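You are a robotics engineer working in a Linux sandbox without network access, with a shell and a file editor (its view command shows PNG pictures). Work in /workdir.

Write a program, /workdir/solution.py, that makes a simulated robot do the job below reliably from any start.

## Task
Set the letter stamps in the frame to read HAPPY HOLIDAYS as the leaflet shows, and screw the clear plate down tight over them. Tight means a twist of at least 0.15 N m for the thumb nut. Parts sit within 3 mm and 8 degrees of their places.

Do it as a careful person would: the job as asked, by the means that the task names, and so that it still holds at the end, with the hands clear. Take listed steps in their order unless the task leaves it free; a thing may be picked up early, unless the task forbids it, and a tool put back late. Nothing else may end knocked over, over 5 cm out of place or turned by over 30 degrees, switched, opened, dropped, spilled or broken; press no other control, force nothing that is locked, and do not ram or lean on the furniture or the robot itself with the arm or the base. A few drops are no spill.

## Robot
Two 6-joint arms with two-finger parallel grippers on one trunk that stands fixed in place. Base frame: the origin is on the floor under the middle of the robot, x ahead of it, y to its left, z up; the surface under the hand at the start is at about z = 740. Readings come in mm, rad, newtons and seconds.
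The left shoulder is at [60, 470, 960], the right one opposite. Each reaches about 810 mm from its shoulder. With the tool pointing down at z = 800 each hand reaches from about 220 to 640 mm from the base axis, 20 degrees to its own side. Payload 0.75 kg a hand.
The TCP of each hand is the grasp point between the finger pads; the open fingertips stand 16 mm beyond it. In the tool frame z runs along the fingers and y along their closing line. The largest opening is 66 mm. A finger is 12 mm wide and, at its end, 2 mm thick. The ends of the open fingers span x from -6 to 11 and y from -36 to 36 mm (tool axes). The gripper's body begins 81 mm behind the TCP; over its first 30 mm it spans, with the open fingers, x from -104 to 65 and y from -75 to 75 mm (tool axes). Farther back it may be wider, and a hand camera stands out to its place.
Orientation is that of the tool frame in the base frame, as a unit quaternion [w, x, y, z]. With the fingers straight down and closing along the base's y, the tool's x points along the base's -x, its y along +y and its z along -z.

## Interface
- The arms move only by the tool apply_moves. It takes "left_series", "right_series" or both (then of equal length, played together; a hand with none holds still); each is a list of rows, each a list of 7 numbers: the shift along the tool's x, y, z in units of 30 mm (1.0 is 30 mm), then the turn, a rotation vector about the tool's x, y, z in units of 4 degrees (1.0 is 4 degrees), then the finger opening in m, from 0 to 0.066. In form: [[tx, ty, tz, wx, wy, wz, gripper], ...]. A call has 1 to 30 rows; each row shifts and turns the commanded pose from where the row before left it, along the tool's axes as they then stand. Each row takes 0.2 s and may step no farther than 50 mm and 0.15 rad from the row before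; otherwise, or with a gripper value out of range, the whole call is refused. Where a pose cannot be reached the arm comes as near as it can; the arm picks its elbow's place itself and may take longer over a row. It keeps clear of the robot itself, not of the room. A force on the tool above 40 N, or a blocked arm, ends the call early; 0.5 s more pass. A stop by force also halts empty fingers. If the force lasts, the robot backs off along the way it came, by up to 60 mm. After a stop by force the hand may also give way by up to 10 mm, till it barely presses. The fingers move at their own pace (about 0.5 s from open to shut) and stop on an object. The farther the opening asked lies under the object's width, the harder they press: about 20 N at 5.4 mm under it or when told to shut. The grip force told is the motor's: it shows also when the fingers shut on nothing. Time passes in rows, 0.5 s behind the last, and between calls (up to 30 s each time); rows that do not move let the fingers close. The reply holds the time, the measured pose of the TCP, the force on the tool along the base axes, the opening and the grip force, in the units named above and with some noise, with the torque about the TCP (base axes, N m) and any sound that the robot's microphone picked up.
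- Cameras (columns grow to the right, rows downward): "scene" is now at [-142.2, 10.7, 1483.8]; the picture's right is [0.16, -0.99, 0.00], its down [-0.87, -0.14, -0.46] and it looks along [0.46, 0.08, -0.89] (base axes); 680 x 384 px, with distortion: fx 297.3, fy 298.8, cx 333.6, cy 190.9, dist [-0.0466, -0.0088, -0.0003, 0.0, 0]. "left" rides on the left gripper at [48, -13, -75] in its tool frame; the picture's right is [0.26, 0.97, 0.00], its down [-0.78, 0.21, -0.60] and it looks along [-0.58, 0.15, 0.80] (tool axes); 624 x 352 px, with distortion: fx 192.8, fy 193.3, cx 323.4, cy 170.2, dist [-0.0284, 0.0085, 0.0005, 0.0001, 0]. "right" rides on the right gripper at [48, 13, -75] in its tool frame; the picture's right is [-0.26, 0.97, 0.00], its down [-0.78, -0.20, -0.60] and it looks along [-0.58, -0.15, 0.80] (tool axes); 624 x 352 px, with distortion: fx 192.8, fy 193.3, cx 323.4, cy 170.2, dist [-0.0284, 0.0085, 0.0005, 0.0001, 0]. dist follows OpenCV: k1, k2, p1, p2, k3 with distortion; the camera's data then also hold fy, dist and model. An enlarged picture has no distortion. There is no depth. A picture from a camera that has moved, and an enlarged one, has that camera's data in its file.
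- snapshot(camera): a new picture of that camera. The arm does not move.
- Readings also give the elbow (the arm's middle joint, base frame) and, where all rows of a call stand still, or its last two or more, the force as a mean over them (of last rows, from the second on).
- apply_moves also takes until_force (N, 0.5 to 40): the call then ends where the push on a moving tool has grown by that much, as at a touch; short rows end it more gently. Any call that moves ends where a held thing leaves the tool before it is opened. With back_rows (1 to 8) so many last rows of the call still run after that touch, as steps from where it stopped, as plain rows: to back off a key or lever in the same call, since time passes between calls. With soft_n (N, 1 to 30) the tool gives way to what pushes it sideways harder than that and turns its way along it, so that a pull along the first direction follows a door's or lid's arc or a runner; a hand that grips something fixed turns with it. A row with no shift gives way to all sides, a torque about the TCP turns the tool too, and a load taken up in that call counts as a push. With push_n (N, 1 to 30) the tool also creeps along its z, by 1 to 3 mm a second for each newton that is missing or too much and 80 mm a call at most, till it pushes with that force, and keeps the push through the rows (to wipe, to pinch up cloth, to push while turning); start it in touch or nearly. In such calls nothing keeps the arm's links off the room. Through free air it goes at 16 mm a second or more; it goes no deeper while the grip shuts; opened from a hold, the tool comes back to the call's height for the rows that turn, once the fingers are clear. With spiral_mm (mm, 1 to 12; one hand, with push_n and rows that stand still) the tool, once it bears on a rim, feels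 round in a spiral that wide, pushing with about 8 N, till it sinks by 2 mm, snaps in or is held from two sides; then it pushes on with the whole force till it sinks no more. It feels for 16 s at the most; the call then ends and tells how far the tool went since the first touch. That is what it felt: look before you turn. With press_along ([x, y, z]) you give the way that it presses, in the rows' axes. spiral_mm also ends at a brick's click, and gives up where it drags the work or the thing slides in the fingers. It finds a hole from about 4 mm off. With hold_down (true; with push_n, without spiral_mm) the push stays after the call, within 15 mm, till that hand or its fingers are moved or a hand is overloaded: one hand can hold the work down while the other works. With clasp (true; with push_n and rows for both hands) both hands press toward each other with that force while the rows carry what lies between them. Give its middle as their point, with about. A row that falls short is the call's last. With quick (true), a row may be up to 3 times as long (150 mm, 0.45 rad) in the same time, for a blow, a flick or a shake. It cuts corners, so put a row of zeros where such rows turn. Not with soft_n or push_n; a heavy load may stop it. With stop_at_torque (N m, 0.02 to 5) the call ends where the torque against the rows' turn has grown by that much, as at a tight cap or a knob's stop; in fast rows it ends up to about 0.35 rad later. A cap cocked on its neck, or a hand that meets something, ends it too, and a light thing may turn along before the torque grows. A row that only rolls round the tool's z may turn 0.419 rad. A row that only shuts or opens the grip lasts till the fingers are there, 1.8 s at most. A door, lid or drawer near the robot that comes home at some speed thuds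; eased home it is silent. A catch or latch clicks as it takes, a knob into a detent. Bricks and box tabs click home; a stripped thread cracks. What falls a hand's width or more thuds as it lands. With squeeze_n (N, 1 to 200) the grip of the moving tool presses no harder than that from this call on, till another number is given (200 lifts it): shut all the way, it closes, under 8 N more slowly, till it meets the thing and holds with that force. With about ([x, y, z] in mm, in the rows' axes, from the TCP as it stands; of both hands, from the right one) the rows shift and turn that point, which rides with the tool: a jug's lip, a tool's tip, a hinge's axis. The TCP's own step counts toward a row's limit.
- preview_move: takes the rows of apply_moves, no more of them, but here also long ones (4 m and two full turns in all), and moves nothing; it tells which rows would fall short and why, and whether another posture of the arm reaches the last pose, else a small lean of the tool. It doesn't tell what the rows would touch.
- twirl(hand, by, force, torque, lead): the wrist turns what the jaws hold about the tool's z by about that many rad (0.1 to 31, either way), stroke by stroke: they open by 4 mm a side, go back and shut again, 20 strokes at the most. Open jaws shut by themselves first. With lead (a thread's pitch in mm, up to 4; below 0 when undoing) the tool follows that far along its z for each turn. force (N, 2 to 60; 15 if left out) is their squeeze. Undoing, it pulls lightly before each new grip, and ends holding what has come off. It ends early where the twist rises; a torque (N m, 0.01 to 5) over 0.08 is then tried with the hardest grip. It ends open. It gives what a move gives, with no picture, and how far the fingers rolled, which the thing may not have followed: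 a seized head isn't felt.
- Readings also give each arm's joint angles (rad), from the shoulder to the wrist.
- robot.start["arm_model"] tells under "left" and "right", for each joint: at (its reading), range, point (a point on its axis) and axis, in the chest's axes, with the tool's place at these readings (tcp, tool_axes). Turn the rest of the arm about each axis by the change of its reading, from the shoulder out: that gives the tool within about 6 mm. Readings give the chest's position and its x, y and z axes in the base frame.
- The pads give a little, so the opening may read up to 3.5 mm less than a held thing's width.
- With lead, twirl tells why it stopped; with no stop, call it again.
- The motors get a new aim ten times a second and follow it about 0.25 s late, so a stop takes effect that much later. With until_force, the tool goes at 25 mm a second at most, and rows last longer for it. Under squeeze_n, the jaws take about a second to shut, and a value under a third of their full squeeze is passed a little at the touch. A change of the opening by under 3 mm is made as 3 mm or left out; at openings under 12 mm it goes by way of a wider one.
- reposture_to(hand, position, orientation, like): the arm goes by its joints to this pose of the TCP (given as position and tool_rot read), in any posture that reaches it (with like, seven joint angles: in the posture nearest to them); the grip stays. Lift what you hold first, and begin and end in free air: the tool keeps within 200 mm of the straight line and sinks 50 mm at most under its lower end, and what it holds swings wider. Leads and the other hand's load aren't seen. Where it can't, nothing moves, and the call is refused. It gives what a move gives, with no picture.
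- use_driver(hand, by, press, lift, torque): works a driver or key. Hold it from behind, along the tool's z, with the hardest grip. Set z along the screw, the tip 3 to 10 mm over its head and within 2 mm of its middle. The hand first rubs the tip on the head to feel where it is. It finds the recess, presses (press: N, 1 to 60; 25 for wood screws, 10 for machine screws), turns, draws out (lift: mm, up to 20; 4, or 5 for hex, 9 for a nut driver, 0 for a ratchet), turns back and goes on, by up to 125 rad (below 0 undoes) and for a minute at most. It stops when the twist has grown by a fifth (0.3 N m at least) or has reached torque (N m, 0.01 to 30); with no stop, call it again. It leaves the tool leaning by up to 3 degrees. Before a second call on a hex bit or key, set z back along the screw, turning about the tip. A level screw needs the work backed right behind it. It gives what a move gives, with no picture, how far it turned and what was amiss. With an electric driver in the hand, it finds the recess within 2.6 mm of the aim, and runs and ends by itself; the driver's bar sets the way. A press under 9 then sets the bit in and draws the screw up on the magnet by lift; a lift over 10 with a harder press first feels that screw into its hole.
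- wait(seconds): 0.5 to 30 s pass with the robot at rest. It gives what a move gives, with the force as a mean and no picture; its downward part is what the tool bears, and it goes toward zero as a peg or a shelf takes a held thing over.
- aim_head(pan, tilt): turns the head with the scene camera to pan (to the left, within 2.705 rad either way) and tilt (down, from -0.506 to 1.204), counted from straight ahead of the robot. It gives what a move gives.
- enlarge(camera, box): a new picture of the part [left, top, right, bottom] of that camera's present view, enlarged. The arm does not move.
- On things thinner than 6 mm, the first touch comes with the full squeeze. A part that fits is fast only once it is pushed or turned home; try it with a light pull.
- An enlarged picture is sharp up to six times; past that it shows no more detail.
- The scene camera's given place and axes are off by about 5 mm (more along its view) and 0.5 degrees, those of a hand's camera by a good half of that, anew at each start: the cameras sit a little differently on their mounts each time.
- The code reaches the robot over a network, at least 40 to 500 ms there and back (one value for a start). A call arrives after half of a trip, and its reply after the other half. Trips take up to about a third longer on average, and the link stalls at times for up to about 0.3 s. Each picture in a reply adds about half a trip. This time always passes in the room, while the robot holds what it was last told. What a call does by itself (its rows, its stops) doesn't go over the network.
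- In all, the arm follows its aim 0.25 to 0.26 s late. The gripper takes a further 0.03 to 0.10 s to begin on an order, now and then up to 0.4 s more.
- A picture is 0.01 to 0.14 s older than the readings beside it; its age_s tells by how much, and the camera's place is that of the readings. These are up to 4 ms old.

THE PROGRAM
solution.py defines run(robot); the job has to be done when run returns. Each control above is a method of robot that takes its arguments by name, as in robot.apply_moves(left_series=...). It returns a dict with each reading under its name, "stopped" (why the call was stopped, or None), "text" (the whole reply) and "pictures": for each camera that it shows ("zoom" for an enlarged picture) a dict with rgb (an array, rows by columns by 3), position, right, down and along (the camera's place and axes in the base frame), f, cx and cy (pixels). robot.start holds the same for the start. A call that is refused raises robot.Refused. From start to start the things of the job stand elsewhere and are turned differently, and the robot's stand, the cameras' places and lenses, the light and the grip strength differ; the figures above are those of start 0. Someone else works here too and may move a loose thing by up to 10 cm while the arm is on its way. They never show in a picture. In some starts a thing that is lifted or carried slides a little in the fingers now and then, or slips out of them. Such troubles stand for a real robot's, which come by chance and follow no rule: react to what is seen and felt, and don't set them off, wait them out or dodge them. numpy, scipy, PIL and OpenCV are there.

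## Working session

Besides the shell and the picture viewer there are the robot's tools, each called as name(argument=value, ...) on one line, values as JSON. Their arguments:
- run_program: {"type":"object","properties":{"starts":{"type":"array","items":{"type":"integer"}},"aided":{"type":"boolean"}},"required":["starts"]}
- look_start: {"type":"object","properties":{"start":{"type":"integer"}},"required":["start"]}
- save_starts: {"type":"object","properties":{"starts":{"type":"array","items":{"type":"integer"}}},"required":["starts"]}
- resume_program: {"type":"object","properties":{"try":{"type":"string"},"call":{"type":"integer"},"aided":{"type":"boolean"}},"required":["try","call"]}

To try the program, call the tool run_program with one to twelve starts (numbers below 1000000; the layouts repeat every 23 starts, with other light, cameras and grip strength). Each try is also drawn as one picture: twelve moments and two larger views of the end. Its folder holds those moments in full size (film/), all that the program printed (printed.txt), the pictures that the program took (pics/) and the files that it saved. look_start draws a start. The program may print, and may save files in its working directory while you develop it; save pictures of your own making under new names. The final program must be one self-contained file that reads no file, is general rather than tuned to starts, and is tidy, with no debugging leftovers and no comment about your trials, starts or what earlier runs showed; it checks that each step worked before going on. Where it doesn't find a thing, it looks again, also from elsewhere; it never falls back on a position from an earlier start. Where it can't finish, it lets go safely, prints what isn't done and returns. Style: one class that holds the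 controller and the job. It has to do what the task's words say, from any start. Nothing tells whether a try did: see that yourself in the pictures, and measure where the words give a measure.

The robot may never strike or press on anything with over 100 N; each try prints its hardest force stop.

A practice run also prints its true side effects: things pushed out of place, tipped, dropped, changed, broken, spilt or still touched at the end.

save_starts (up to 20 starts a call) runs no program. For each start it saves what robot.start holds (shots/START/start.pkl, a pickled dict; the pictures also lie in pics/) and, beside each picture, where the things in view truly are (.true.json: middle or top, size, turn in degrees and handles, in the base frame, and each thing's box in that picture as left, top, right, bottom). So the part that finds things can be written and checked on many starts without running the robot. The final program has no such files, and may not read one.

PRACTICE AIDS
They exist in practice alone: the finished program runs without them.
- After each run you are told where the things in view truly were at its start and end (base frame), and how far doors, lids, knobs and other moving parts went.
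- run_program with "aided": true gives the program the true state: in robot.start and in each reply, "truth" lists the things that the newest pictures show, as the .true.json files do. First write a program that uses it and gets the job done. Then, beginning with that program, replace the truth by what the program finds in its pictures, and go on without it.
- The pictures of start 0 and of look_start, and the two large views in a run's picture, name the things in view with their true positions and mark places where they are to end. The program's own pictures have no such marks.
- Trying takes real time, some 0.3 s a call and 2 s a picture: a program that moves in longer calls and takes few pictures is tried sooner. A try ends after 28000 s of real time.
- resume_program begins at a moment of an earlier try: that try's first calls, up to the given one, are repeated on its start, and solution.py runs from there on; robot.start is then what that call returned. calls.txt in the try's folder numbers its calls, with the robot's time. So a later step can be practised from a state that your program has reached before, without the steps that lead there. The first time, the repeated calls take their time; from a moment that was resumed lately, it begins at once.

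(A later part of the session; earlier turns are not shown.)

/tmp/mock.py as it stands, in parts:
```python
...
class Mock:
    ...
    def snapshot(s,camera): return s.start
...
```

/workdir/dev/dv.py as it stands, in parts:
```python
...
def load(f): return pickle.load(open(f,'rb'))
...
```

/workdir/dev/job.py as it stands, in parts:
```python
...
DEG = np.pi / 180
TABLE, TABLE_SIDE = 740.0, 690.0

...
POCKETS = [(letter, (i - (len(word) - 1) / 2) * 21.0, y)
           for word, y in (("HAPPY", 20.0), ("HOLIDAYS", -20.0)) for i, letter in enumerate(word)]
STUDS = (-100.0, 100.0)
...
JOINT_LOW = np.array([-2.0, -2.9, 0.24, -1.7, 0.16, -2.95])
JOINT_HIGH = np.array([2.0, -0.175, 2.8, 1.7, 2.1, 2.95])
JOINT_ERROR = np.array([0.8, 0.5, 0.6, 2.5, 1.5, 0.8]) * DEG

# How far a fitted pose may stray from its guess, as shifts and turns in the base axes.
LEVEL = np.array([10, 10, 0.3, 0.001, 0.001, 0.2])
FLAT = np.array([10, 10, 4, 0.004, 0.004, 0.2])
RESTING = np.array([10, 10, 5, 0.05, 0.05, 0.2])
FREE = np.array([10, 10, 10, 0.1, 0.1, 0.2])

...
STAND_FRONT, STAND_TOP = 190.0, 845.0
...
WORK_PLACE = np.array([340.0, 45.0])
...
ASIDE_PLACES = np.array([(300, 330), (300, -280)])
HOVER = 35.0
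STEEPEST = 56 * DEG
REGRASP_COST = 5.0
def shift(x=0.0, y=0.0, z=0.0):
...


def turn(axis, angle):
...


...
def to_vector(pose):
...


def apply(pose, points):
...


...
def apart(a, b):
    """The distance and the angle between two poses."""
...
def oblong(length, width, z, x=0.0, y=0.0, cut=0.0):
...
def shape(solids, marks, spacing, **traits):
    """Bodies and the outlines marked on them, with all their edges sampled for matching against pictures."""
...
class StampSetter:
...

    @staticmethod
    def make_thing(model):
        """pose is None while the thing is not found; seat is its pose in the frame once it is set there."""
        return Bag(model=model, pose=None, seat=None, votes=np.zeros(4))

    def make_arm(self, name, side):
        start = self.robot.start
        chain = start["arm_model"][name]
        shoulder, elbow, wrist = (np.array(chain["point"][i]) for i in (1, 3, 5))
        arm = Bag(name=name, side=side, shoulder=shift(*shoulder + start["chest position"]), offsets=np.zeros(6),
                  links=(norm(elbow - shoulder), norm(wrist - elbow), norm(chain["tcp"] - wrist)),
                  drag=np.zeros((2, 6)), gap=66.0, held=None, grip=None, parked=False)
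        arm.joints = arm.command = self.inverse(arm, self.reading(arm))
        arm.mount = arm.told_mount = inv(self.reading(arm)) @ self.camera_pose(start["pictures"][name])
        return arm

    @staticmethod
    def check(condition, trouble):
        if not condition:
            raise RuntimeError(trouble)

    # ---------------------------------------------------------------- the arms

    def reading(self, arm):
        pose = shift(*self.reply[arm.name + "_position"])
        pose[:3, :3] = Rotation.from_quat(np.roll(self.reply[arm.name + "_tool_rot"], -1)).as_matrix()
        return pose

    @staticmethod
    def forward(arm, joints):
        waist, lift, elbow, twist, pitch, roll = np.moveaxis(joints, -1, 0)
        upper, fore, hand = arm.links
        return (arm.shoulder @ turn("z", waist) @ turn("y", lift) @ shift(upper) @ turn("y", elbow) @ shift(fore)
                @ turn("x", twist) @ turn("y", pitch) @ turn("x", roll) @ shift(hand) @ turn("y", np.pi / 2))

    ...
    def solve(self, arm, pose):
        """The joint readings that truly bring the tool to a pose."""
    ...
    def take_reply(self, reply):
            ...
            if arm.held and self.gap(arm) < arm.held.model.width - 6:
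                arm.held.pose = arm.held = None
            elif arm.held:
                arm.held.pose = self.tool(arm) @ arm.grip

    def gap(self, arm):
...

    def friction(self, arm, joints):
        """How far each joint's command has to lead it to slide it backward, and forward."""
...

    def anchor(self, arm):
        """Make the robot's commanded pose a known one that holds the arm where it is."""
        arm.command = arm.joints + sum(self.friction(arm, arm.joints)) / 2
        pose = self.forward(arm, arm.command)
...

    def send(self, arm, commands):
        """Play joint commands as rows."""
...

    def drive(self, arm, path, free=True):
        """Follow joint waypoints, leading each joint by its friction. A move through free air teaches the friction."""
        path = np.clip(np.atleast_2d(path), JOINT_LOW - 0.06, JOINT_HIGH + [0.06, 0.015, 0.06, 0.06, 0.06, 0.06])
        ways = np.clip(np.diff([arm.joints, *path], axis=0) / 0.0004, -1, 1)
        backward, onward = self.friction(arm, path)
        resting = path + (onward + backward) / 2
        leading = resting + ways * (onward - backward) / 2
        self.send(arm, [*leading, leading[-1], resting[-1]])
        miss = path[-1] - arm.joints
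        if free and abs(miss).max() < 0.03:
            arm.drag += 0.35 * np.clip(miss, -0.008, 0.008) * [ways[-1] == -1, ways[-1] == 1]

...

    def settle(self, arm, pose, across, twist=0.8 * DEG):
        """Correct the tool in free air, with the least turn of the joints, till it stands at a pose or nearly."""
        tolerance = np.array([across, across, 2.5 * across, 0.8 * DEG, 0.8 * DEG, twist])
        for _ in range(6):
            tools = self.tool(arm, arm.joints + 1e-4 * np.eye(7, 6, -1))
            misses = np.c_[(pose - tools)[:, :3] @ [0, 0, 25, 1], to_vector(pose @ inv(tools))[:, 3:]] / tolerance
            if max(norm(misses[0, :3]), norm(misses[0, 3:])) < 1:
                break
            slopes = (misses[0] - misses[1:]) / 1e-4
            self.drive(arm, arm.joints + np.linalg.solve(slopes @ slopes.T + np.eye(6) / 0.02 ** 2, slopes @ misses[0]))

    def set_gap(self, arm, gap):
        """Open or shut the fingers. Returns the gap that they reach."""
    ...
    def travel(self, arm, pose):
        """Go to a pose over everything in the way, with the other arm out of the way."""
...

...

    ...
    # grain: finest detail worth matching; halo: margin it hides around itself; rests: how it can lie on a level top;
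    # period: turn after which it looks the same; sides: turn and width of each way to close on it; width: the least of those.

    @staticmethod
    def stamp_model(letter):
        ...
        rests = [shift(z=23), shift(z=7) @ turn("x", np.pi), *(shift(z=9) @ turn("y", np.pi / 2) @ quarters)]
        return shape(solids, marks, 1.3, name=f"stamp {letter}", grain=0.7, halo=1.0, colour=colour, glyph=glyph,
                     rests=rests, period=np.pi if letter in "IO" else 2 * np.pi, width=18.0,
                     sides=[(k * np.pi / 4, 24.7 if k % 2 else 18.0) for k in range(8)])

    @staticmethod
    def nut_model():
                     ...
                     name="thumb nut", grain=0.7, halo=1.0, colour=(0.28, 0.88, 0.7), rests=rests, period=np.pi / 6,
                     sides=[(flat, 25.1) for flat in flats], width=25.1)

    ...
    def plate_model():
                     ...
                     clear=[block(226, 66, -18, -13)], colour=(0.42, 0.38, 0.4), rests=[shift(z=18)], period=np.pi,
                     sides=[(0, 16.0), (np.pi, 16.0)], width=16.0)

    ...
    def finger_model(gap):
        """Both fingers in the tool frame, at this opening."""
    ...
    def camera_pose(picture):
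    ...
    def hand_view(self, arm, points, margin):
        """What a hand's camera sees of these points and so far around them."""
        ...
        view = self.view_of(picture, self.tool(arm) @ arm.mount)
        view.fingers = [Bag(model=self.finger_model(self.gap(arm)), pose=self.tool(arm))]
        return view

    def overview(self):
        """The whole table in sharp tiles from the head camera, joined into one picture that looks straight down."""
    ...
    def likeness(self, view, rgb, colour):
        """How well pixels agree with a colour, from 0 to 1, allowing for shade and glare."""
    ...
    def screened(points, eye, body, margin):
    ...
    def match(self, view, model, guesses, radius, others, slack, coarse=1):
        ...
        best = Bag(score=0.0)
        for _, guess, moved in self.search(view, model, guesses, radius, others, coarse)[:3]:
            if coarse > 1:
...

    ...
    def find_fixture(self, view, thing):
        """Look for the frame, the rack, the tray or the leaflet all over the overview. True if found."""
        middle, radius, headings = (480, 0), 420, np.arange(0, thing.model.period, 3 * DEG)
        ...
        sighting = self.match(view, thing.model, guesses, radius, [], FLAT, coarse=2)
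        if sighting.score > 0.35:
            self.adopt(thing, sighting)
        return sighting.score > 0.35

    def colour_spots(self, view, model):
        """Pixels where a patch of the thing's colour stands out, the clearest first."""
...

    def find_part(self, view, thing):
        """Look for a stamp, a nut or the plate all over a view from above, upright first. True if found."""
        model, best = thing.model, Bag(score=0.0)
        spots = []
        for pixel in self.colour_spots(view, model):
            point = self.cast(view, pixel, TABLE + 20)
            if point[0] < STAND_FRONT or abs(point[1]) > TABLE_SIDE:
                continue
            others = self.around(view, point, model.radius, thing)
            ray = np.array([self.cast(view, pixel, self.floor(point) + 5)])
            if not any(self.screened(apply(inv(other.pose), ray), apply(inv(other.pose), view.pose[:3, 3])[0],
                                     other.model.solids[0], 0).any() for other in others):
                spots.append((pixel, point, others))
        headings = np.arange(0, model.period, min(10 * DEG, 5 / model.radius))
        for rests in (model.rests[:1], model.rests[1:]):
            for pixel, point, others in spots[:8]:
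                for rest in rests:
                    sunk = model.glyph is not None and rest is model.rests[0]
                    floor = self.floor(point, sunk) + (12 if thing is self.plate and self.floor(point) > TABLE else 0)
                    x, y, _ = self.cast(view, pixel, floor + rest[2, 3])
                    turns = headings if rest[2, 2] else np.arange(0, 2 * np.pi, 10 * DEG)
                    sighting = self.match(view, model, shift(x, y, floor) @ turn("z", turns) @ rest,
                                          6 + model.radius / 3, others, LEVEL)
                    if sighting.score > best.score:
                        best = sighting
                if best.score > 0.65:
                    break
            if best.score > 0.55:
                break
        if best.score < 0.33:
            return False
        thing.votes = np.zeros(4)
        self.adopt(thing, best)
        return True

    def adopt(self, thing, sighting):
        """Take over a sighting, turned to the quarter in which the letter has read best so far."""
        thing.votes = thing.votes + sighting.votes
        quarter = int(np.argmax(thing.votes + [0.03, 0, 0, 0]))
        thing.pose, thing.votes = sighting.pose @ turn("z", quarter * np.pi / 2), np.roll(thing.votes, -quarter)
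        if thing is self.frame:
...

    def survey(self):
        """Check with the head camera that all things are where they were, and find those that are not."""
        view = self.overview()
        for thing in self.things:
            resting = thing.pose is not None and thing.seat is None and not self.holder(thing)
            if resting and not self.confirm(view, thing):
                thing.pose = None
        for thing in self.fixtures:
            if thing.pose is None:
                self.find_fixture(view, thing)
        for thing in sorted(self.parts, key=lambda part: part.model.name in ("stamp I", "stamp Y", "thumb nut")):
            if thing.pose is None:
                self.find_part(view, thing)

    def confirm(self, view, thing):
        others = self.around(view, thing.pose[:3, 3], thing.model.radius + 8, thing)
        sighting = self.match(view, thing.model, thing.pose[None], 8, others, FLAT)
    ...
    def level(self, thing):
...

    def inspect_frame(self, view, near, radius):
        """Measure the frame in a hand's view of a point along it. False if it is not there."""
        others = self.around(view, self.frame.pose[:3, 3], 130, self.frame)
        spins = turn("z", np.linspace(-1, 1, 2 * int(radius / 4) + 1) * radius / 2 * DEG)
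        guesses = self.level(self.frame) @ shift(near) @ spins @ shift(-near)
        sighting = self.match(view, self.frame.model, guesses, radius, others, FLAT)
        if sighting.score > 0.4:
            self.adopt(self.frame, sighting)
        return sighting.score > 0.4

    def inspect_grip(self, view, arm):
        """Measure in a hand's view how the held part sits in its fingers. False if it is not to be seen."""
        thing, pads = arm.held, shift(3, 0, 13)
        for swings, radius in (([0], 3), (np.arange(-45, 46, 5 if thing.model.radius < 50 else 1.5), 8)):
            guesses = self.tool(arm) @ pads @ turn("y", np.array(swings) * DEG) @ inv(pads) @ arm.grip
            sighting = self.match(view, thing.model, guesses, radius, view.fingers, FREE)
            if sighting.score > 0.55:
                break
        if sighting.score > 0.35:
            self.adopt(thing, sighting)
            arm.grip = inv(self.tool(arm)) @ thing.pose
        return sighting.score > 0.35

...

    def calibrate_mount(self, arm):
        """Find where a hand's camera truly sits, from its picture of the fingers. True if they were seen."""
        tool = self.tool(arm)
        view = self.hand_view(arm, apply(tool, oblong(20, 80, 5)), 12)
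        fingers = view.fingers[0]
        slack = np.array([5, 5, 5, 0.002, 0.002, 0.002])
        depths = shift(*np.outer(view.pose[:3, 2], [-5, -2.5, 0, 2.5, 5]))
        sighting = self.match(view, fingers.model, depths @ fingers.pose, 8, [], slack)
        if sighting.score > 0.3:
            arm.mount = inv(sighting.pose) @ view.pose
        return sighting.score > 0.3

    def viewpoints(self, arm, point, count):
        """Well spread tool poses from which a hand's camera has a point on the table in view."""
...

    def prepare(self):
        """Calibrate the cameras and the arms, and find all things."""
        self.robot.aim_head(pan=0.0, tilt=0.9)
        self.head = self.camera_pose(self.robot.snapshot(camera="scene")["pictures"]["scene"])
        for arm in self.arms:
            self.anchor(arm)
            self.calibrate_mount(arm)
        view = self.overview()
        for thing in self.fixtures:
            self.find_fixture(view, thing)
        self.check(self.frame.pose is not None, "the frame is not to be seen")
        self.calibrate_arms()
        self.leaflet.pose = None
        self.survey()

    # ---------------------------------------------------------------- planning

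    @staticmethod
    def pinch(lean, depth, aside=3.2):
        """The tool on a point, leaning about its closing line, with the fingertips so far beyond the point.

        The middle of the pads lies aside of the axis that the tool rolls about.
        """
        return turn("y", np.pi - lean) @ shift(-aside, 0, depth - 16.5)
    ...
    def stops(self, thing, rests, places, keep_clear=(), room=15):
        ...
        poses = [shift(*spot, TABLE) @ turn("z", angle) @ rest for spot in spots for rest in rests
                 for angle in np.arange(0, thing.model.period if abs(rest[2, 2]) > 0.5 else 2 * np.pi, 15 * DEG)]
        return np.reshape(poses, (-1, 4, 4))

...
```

View /workdir/runs/020_start2/film.png

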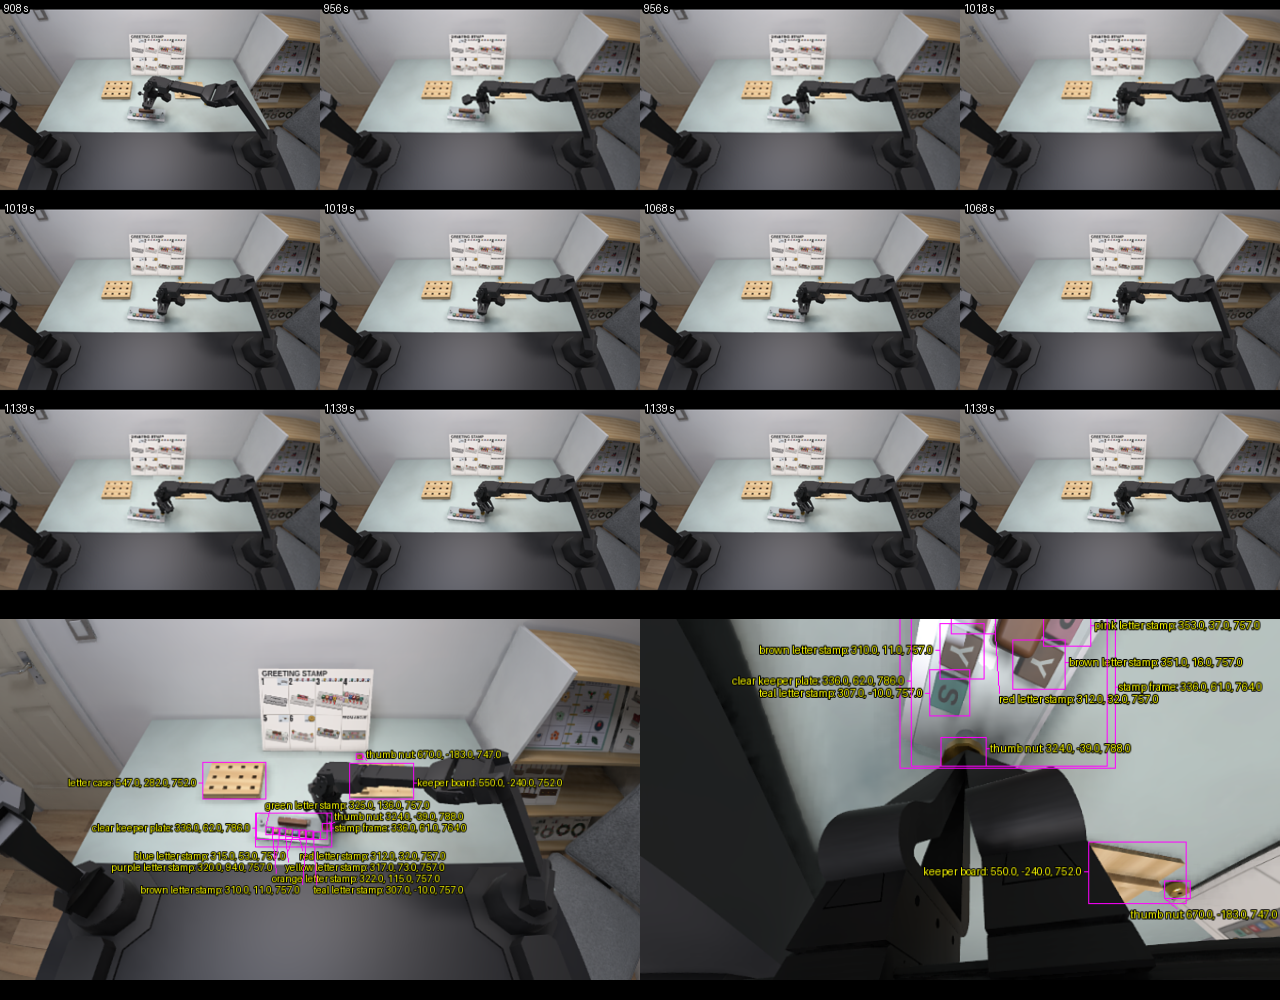

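```bash
cd /workdir && cp -r dev/src dev/src_ctx4 && cat > /tmp/e1.py <<'EOF'
import sys; sys.path.insert(0,'/workdir/tools')
from sub import *

# ---- servo
sub('''JOINT_ERROR = np.array([0.8, 0.5, 0.6, 2.5, 1.5, 0.8]) * DEG
''','''JOINT_ERROR = np.array([0.8, 0.5, 0.6, 2.5, 1.5, 0.8]) * DEG

# How far a command has to lead each joint, and how sure that is before it is learnt. The rows are for sag and for
# friction, and for the growth of each with the load.
DRAG = np.array([[0, -24, -7, 0, 0, 0], [3, 21, 8, 3.5, 4, 3.5], [0, -25, -8, 10, -6, 0], [0, 18, 4, 0, 0, 0]]) / 1000
DRAG_DOUBT = np.array([[1, 5, 5, 2, 2, 1], [1, 4, 3, 2, 2, 1], [0, 8, 8, 4, 4, 0], [0, 8, 5, 0, 0, 0]]) / 1000
''')
sub('''drag=np.zeros((2, 6)), gap=66.0, held=None, grip=None, parked=False)''',
    '''drag=DRAG, doubt=np.diag(DRAG_DOUBT.ravel() ** 2), gap=66.0, held=None, grip=None, parked=False,
                  cast=None)''')
method('friction','''
    @staticmethod
    def drag_terms(joints, ways):
        """What the rows of an arm's drag count for in these postures, with the joints sliding these ways."""
        _, lift, elbow, twist, pitch, _ = np.moveaxis(joints, -1, 0)
        fore = np.cos(lift + elbow)
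        hand = fore * np.cos(pitch) - np.sin(lift + elbow) * np.sin(pitch) * np.cos(twist)
        loads = np.stack([0 * lift, 0.61 * np.cos(lift) + 0.6 * fore + 0.18 * hand - 1, fore + 0.3 * hand - 0.9,
                          fore * np.sin(twist) * np.sin(pitch), hand, 0 * lift], -1)
        return np.stack(np.broadcast_arrays(1, ways, loads, ways * loads), -2)

    def lead(self, arm, joints, ways=0):
        """The commands that slide the joints these ways to a posture, or hold them there."""
        return joints + (arm.drag * self.drag_terms(joints, ways)).sum(-2)

    def slopes(self, arm):
        """How the fingertips shift and turn, in the base axes, for a turn of each joint."""
        tools = self.tool(arm, arm.joints + 1e-4 * np.eye(7, 6, -1))
        return np.c_[(tools[1:] - tools[0])[:, :3] @ [0, 0, 25, 1], to_vector(tools[1:] @ inv(tools[0]))[:, 3:]].T / 1e-4

    def learn_drag(self, arm, goal, ways):
        """A Kalman step on where a move through free air has ended."""
        slopes = self.slopes(arm)
        terms = self.drag_terms(goal, ways)
        gain = slopes @ np.hstack([np.diag(row) for row in terms])
        miss = slopes @ (goal - arm.joints)
        idle = slopes * (1 - abs(ways)) * DRAG[1] * 0.5
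        noise = np.diag(np.array([0.7, 0.7, 1.2, 0.004, 0.004, 0.004]) ** 2) + idle @ idle.T
        spread = gain @ arm.doubt @ gain.T
        surprise = miss @ np.linalg.solve(spread + noise, miss)
        gain, slopes = arm.doubt @ gain.T @ inv(spread + noise * max(1, surprise / 10) ** 2), gain
        arm.drag = arm.drag + (gain @ miss).reshape(4, 6) * (surprise < 100)
        arm.doubt = arm.doubt - gain @ slopes @ arm.doubt * (surprise < 100) + np.diag(DRAG_DOUBT.ravel() ** 2) / 400
''')
sub('''arm.command = arm.joints + sum(self.friction(arm, arm.joints)) / 2''','''arm.command = self.lead(arm, arm.joints)''')
method('drive','''
    def drive(self, arm, path, free=True):
        """Follow joint waypoints, leading each joint by its drag. A move through free air teaches the drag."""
        path = np.clip(np.atleast_2d(path), JOINT_LOW - 0.06, JOINT_HIGH + [0.06, 0.015, 0.06, 0.06, 0.06, 0.06])
        ways = np.clip(np.diff([arm.joints, *path], axis=0) / [0.0006, 0.001, 0.0015, 0.0015, 0.0015, 0.0015], -1, 1)
        leading = self.lead(arm, path, ways)
        self.send(arm, [*leading, leading[-1], self.lead(arm, path[-1])])
        if free:
            self.learn_drag(arm, path[-1], ways[-1])
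''')
method('settle','''
    def settle(self, arm, pose, across, twist=0.8 * DEG):
        """Correct the tool in free air, with the least turn of the joints, till it stands at a pose or nearly."""
        tolerance = np.array([across, across, 2.5 * across, 0.9 * DEG, 0.9 * DEG, twist])
        for tries in range(5):
            tool = self.tool(arm)
            miss = np.r_[(pose - tool)[:3] @ [0, 0, 25, 1], to_vector(pose @ inv(tool))[3:]] / tolerance
            if max(norm(miss[:3]), norm(miss[3:])) < 1 + 0.15 * tries:
                break
            slopes = self.slopes(arm) / tolerance[:, None]
            self.drive(arm, arm.joints + np.linalg.solve(slopes.T @ slopes + np.eye(6) / 0.02 ** 2, slopes.T @ miss))
''')
sub('''        return Bag(model=model, pose=None, seat=None, votes=np.zeros(4))
''','''        return Bag(model=model, pose=None, seat=None, last=None, votes=np.zeros(4))

    @staticmethod
    def lose(thing):
        thing.last, thing.pose, thing.seat = thing.pose, None, None
''')
sub('''"""pose is None while the thing is not found; seat is its pose in the frame once it is set there."""''',
    '''"""pose is None while the thing is lost, last its pose before that; seat is its pose in the frame once it is set."""''')
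sub('''                arm.held.pose = arm.held = None
''','''                self.lose(arm.held)
                arm.held = None
''')

# ---- models: seats
sub('''        return shape(solids, marks, 1.3, name=f"stamp {letter}", grain=0.7, halo=1.0, colour=colour, glyph=glyph,
                     rests=rests, period=np.pi if letter in "IO" else 2 * np.pi, width=18.0,
                     sides=[(k * np.pi / 4, 24.7 if k % 2 else 18.0) for k in range(8)])''',
'''        return shape(solids, marks, 1.3, name=f"stamp {letter}", grain=0.7, halo=1.0, colour=colour, glyph=glyph,
                     rests=rests, period=np.pi if letter in "IO" else 2 * np.pi, width=18.0,
                     sides=[(k * np.pi / 4, 24.7 if k % 2 else 18.0) for k in range(8)],
                     places=[(x, y, 7) for wanted, x, y in POCKETS if wanted == letter], play=(2, 3.5, 6 * DEG, 6 * DEG))''')
sub('''                     sides=[(flat, 25.1) for flat in flats], width=25.1)''',
'''                     sides=[(flat, 25.1) for flat in flats], width=25.1, places=[(x, 0, 32) for x in STUDS],
                     play=(3, 6, 8 * DEG, 16 * DEG))''')
sub('''                     sides=[(0, 16.0), (np.pi, 16.0)], width=16.0)''',
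'''                     sides=[(0, 16.0), (np.pi, 16.0)], width=16.0, places=[(0, 0, 32)], play=(2.5, 3.5, 2.5 * DEG, 3 * DEG))''')
sub('''sides: turn and width of each way to close on it; width: the least of those.
''','''sides: turn and width of each way to close on it; width: the least of those;
    # places: where it may go in the frame; play: how far it may seem off there sideways, in height, in tilt and in turn.
''')

# ---- colour cast
sub('''        view.fingers = [Bag(model=self.finger_model(self.gap(arm)), pose=self.tool(arm))]
''','''        view.fingers = [Bag(model=self.finger_model(self.gap(arm)), pose=self.tool(arm))]
        if arm.cast is not None:
            view.white[:2] = arm.cast
''')
sub('''for _, guess, moved in self.search(view, model, guesses, radius, others, coarse)[:3]:''',
    '''for _, guess, moved in self.search(view, model, guesses, radius, others, coarse)[:3 + len(guesses) // 200]:''')

# ---- finding
sub('''        thing.votes = np.zeros(4)
        self.adopt(thing, best)''','''        self.adopt(thing, best)''')
sub('''        thing.votes = thing.votes + sighting.votes
''','''        same = thing.pose is not None and apart(thing.pose, sighting.pose)[1] < 30 * DEG
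        thing.votes = thing.votes * same + sighting.votes
''')
method('colour_spots','''
    def colour_spots(self, view, thing):
        """Pixels where a patch of a part's colour stands out that no known thing accounts for, the clearest first."""
        size = view.f / (view.pose[2, 3] - TABLE) * 2.5
        small = cv2.resize(view.rgb, None, fx=1 / size, fy=1 / size, interpolation=cv2.INTER_AREA)
        alike = self.likeness(view, small, thing.model.colour).astype(np.float32)
        spots = cv2.GaussianBlur(alike, (0, 0), 2.5)
        if thing is not self.plate:
            spots -= 0.7 * cv2.GaussianBlur(alike, (0, 0), 8)
        rows, columns = np.nonzero((spots >= cv2.dilate(spots, np.ones((7, 7)))) & (spots > 0.1))
        pixels = []
        for pixel in (np.c_[columns, rows][np.argsort(-spots[rows, columns])] + 0.5) * size - 0.5:
            point = self.cast(view, pixel, TABLE + 20)
            ends = np.array([self.cast(view, pixel, self.floor(point) + 5), view.pose[:3, 3]])
            others = [(apply(inv(other.pose), ends), other.model.solids[0]) for other in self.around(view, point, 15, thing)]
            if (STAND_FRONT < point[0] < TABLE_END and abs(point[1]) < TABLE_SIDE
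                    and not any(self.screened(ends[:1], ends[1], body, 0)[0] for ends, body in others)):
                pixels.append(pixel)
        return pixels
''')
sub('''TABLE, TABLE_SIDE = 740.0, 690.0''','''TABLE, TABLE_SIDE, TABLE_END = 740.0, 690.0, 900.0''')
method('find_part','''
    def find_part(self, view, thing):
        """Look for a stamp, a nut or the plate all over the overview, upright first."""
        model, best, spots = thing.model, Bag(score=0.0), self.colour_spots(view, thing)[:8]
        headings = np.arange(0, model.period, min(10 * DEG, 5 / model.radius))
        for rests in (model.rests[:1], model.rests[1:]):
            for pixel in spots:
                point = self.cast(view, pixel, TABLE + 20)
                others = self.around(view, point, model.radius, thing)
                for rest in rests:
                    sunk = model.glyph is not None and rest is model.rests[0]
                    floor = self.floor(point, sunk) + (12 if thing is self.plate and self.floor(point) > TABLE else 0)
                    x, y, _ = self.cast(view, pixel, floor + rest[2, 3])
                    turns = headings if abs(rest[2, 2]) > 0.5 else np.arange(0, 2 * np.pi, 10 * DEG)
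                    sighting = self.match(view, model, shift(x, y, floor) @ turn("z", turns) @ rest,
                                          6 + model.radius / 3, others, LEVEL)
                    if sighting.score > best.score:
                        best = sighting
                if best.score > 0.65:
                    break
            if best.score > 0.55:
                break
        if best.score > 0.33:
            self.adopt(thing, best)

    def seek(self, thing):
        """Look for a lost part with the hands' cameras, from where it was last seen outward."""
        start = WORK_PLACE if thing.last is None else thing.last[:2, 3]
        for x, y in [start, *SEEK_PLACES[np.argsort(norm(SEEK_PLACES - start, axis=1))]]:
            arm = self.nearer_arm(y)
            for pose in self.viewpoints(arm, (x, y, TABLE), 2):
                self.travel(arm, pose)
                wide = self.hand_view(arm, oblong(260, 260, TABLE, x, y), 0)
                for pixel in self.colour_spots(wide, thing)[:2]:
                    point = self.cast(wide, pixel, self.floor(self.cast(wide, pixel, TABLE + 20)) + 20)
                    thing.pose = shift(*point)
                    if self.inspect(self.hand_view(arm, point[None], thing.model.radius + 20), thing, 12, 0.5):
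                        return
                    thing.pose = None

    def nearer_arm(self, y):
        return self.arms[int(y < 0)]
''')
sub('''HOVER = 35.0
''','''SEEK_PLACES = np.array([(x, y) for x in (320, 580) for y in (-420, -140, 140, 420)])
HOVER = 35.0
''')
method('survey','''
    def survey(self):
        """Check with the head camera that all things are where they were, and find those that are not."""
        view = self.overview()
        for thing in self.fixtures:
            if thing.pose is None or not self.confirm(view, thing):
                self.lose(thing)
                self.find_fixture(view, thing)
        for part in self.parts:
            covered = part.seat is not None and self.plate.seat is not None
            if part.pose is not None and not covered and not self.holder(part) and not self.confirm(view, part):
                self.lose(part)
        for part in sorted(self.parts, key=lambda part: part.model.name in ("stamp I", "stamp Y", "thumb nut")):
            if part.pose is None:
                self.find_part(view, part)
''')
sub('''all over the overview. True if found."""''','''all over the overview."""''')
sub('''        if sighting.score > 0.35:
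            self.adopt(thing, sighting)
        return sighting.score > 0.35

    def colour_spots''','''        if sighting.score > 0.35:
            self.adopt(thing, sighting)

    def colour_spots''')
method('inspect','''
    @staticmethod
    def tumbles(model, limit):
        """All spins of a part about its axis, with that axis tipped every way by up to the limit."""
        step = min(15 * DEG, 7 / model.radius)
        tilts, ways = np.transpose([(tilt, way) for tilt in np.linspace(0, limit, round(limit / step / 1.3) + 1)
                                    for way in np.linspace(0, 2 * np.pi, int(4.8 * np.sin(tilt) / step) + 2)[1:]])
        tips = turn("z", ways) @ turn("x", tilts) @ turn("z", -ways)
        return (tips[:, None] @ turn("z", np.arange(0, model.period, step))).reshape(-1, 4, 4)

    def measure(self, view, thing, trials, others, least):
        """Match a thing from ever wider trials of guesses, radius and slack. True if it is found."""
        best = Bag(score=0.0)
        for guesses, radius, slack in trials:
            best = max(best, self.match(view, thing.model, guesses, radius, others, slack), key=lambda found: found.score)
            if best.score > 0.55:
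                break
        if best.score > least:
            self.adopt(thing, best)
        return best.score > least

    def inspect(self, view, thing, radius, least=0.4):
        """Measure a resting part in a hand's view. False if it is not near where it was thought to be."""
        model, middle = thing.model, shift(*thing.pose[:3, 3])
        spins = turn("z", np.arange(-4, 5) * min(5 * DEG, 3 / model.radius))
        trials = [(middle @ spins @ inv(middle) @ thing.pose, radius, RESTING),
                  *((thing.pose @ self.tumbles(model, limit * DEG), radius + 4, FREE)
                    for limit in ((0, 14) if thing is self.plate else (20, 180)))]
        return self.measure(view, thing, trials, self.around(view, middle[:3, 3], model.radius + radius, thing), least)
''')
method('inspect_frame','''
    def inspect_frame(self, view, near, radius):
        """Measure the frame in a hand's view of a point along it."""
        spins = turn("z", np.linspace(-1, 1, 2 * int(radius / 4) + 1) * radius / 2 * DEG)
        guesses = self.level(self.frame) @ shift(near) @ spins @ shift(-near)
        if not self.measure(view, self.frame, [(guesses, radius, FLAT)],
                            self.around(view, self.frame.pose[:3, 3], 130, self.frame), 0.4):
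            self.lose(self.frame)
        self.check(self.frame.pose is not None, "the frame is not where it was")
''')
method('inspect_grip','''
    def inspect_grip(self, view, arm):
        """Measure in a hand's view how the held part sits in its fingers. False if it is not to be seen."""
        thing, pads = arm.held, shift(3, 0, 13)
        swings = turn("y", np.arange(-45, 46, 1.5 if thing is self.plate else 5) * DEG)
        trials = [(thing.pose[None], 3, FREE), (self.tool(arm) @ pads @ swings @ inv(pads) @ arm.grip, 8, FREE),
                  (thing.pose @ self.tumbles(thing.model, 0 if thing is self.plate else 40 * DEG), 8, FREE)]
        seen = self.measure(view, thing, trials, view.fingers, 0.35)
        arm.grip = inv(self.tool(arm)) @ thing.pose
        return seen
''')
method('calibrate_mount','''
    def calibrate_mount(self, arm):
        """Find where a hand's camera truly sits and what cast it has, from its picture of the fingers over the table."""
        arm.gap, arm.cast = 66.0, None
        self.travel(arm, shift(340, 230 * arm.side, 1000) @ turn("y", np.pi))
        view = self.hand_view(arm, apply(self.tool(arm), oblong(20, 80, 5)), 12)
        fingers = view.fingers[0]
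        slack = np.array([5, 5, 5, 0.002, 0.002, 0.002])
        depths = shift(*np.outer(view.pose[:3, 2], [-5, -2.5, 0, 2.5, 5]))
        sighting = self.match(view, fingers.model, depths @ fingers.pose, 8, [], slack)
        self.check(sighting.score > 0.3, f"the {arm.name} hand's camera does not see its fingers")
        arm.mount, arm.cast = inv(sighting.pose) @ view.pose, view.white[:2]
''')
method('prepare','''
    def prepare(self):
        """Calibrate the cameras and the arms, and find all things."""
        self.robot.aim_head(pan=0.0, tilt=0.9)
        self.head = self.camera_pose(self.robot.snapshot(camera="scene")["pictures"]["scene"])
        self.head_error = np.eye(4)
        for thing in self.things:
            self.lose(thing)
        for arm in self.arms:
            self.anchor(arm)
        for arm in self.arms:
            self.calibrate_mount(arm)
        view = self.overview()
        for thing in self.fixtures:
            self.find_fixture(view, thing)
        self.check(self.frame.pose is not None, "the frame is not to be seen")
        self.calibrate_arms()
        places = [(thing, thing.pose) for thing in self.fixtures[:3] if thing.pose is not None]
        self.lose(self.leaflet)
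        self.survey()
        self.check(all(thing.pose is None or apart(thing.pose, place)[0] < 12 for thing, place in places),
                   "things were moved meanwhile")
''')

# ---- planning
sub('''np.arange(0, thing.model.period if abs(rest[2, 2]) > 0.5 else 2 * np.pi, 15 * DEG)]''','''np.arange(0, 2 * np.pi, 15 * DEG)]''')
build()
EOF
python3 /tmp/e1.py && sed -n '/def learn_drag/,/def anchor/p' dev/job.py
```

```text
    def learn_drag(self, arm, goal, ways):
        """A Kalman step on where a move through free air has ended."""
        slopes = self.slopes(arm)
        terms = self.drag_terms(goal, ways)
        gain = slopes @ np.hstack([np.diag(row) for row in terms])
        miss = slopes @ (goal - arm.joints)
        idle = slopes * (1 - abs(ways)) * DRAG[1] * 0.5
        noise = np.diag(np.array([0.7, 0.7, 1.2, 0.004, 0.004, 0.004]) ** 2) + idle @ idle.T
        spread = gain @ arm.doubt @ gain.T
        surprise = miss @ np.linalg.solve(spread + noise, miss)
        gain, slopes = arm.doubt @ gain.T @ inv(spread + noise * max(1, surprise / 10) ** 2), gain
        arm.drag = arm.drag + (gain @ miss).reshape(4, 6) * (surprise < 100)
        arm.doubt = arm.doubt - gain @ slopes @ arm.doubt * (surprise < 100) + np.diag(DRAG_DOUBT.ravel() ** 2) / 400

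    def anchor(self, arm):
```

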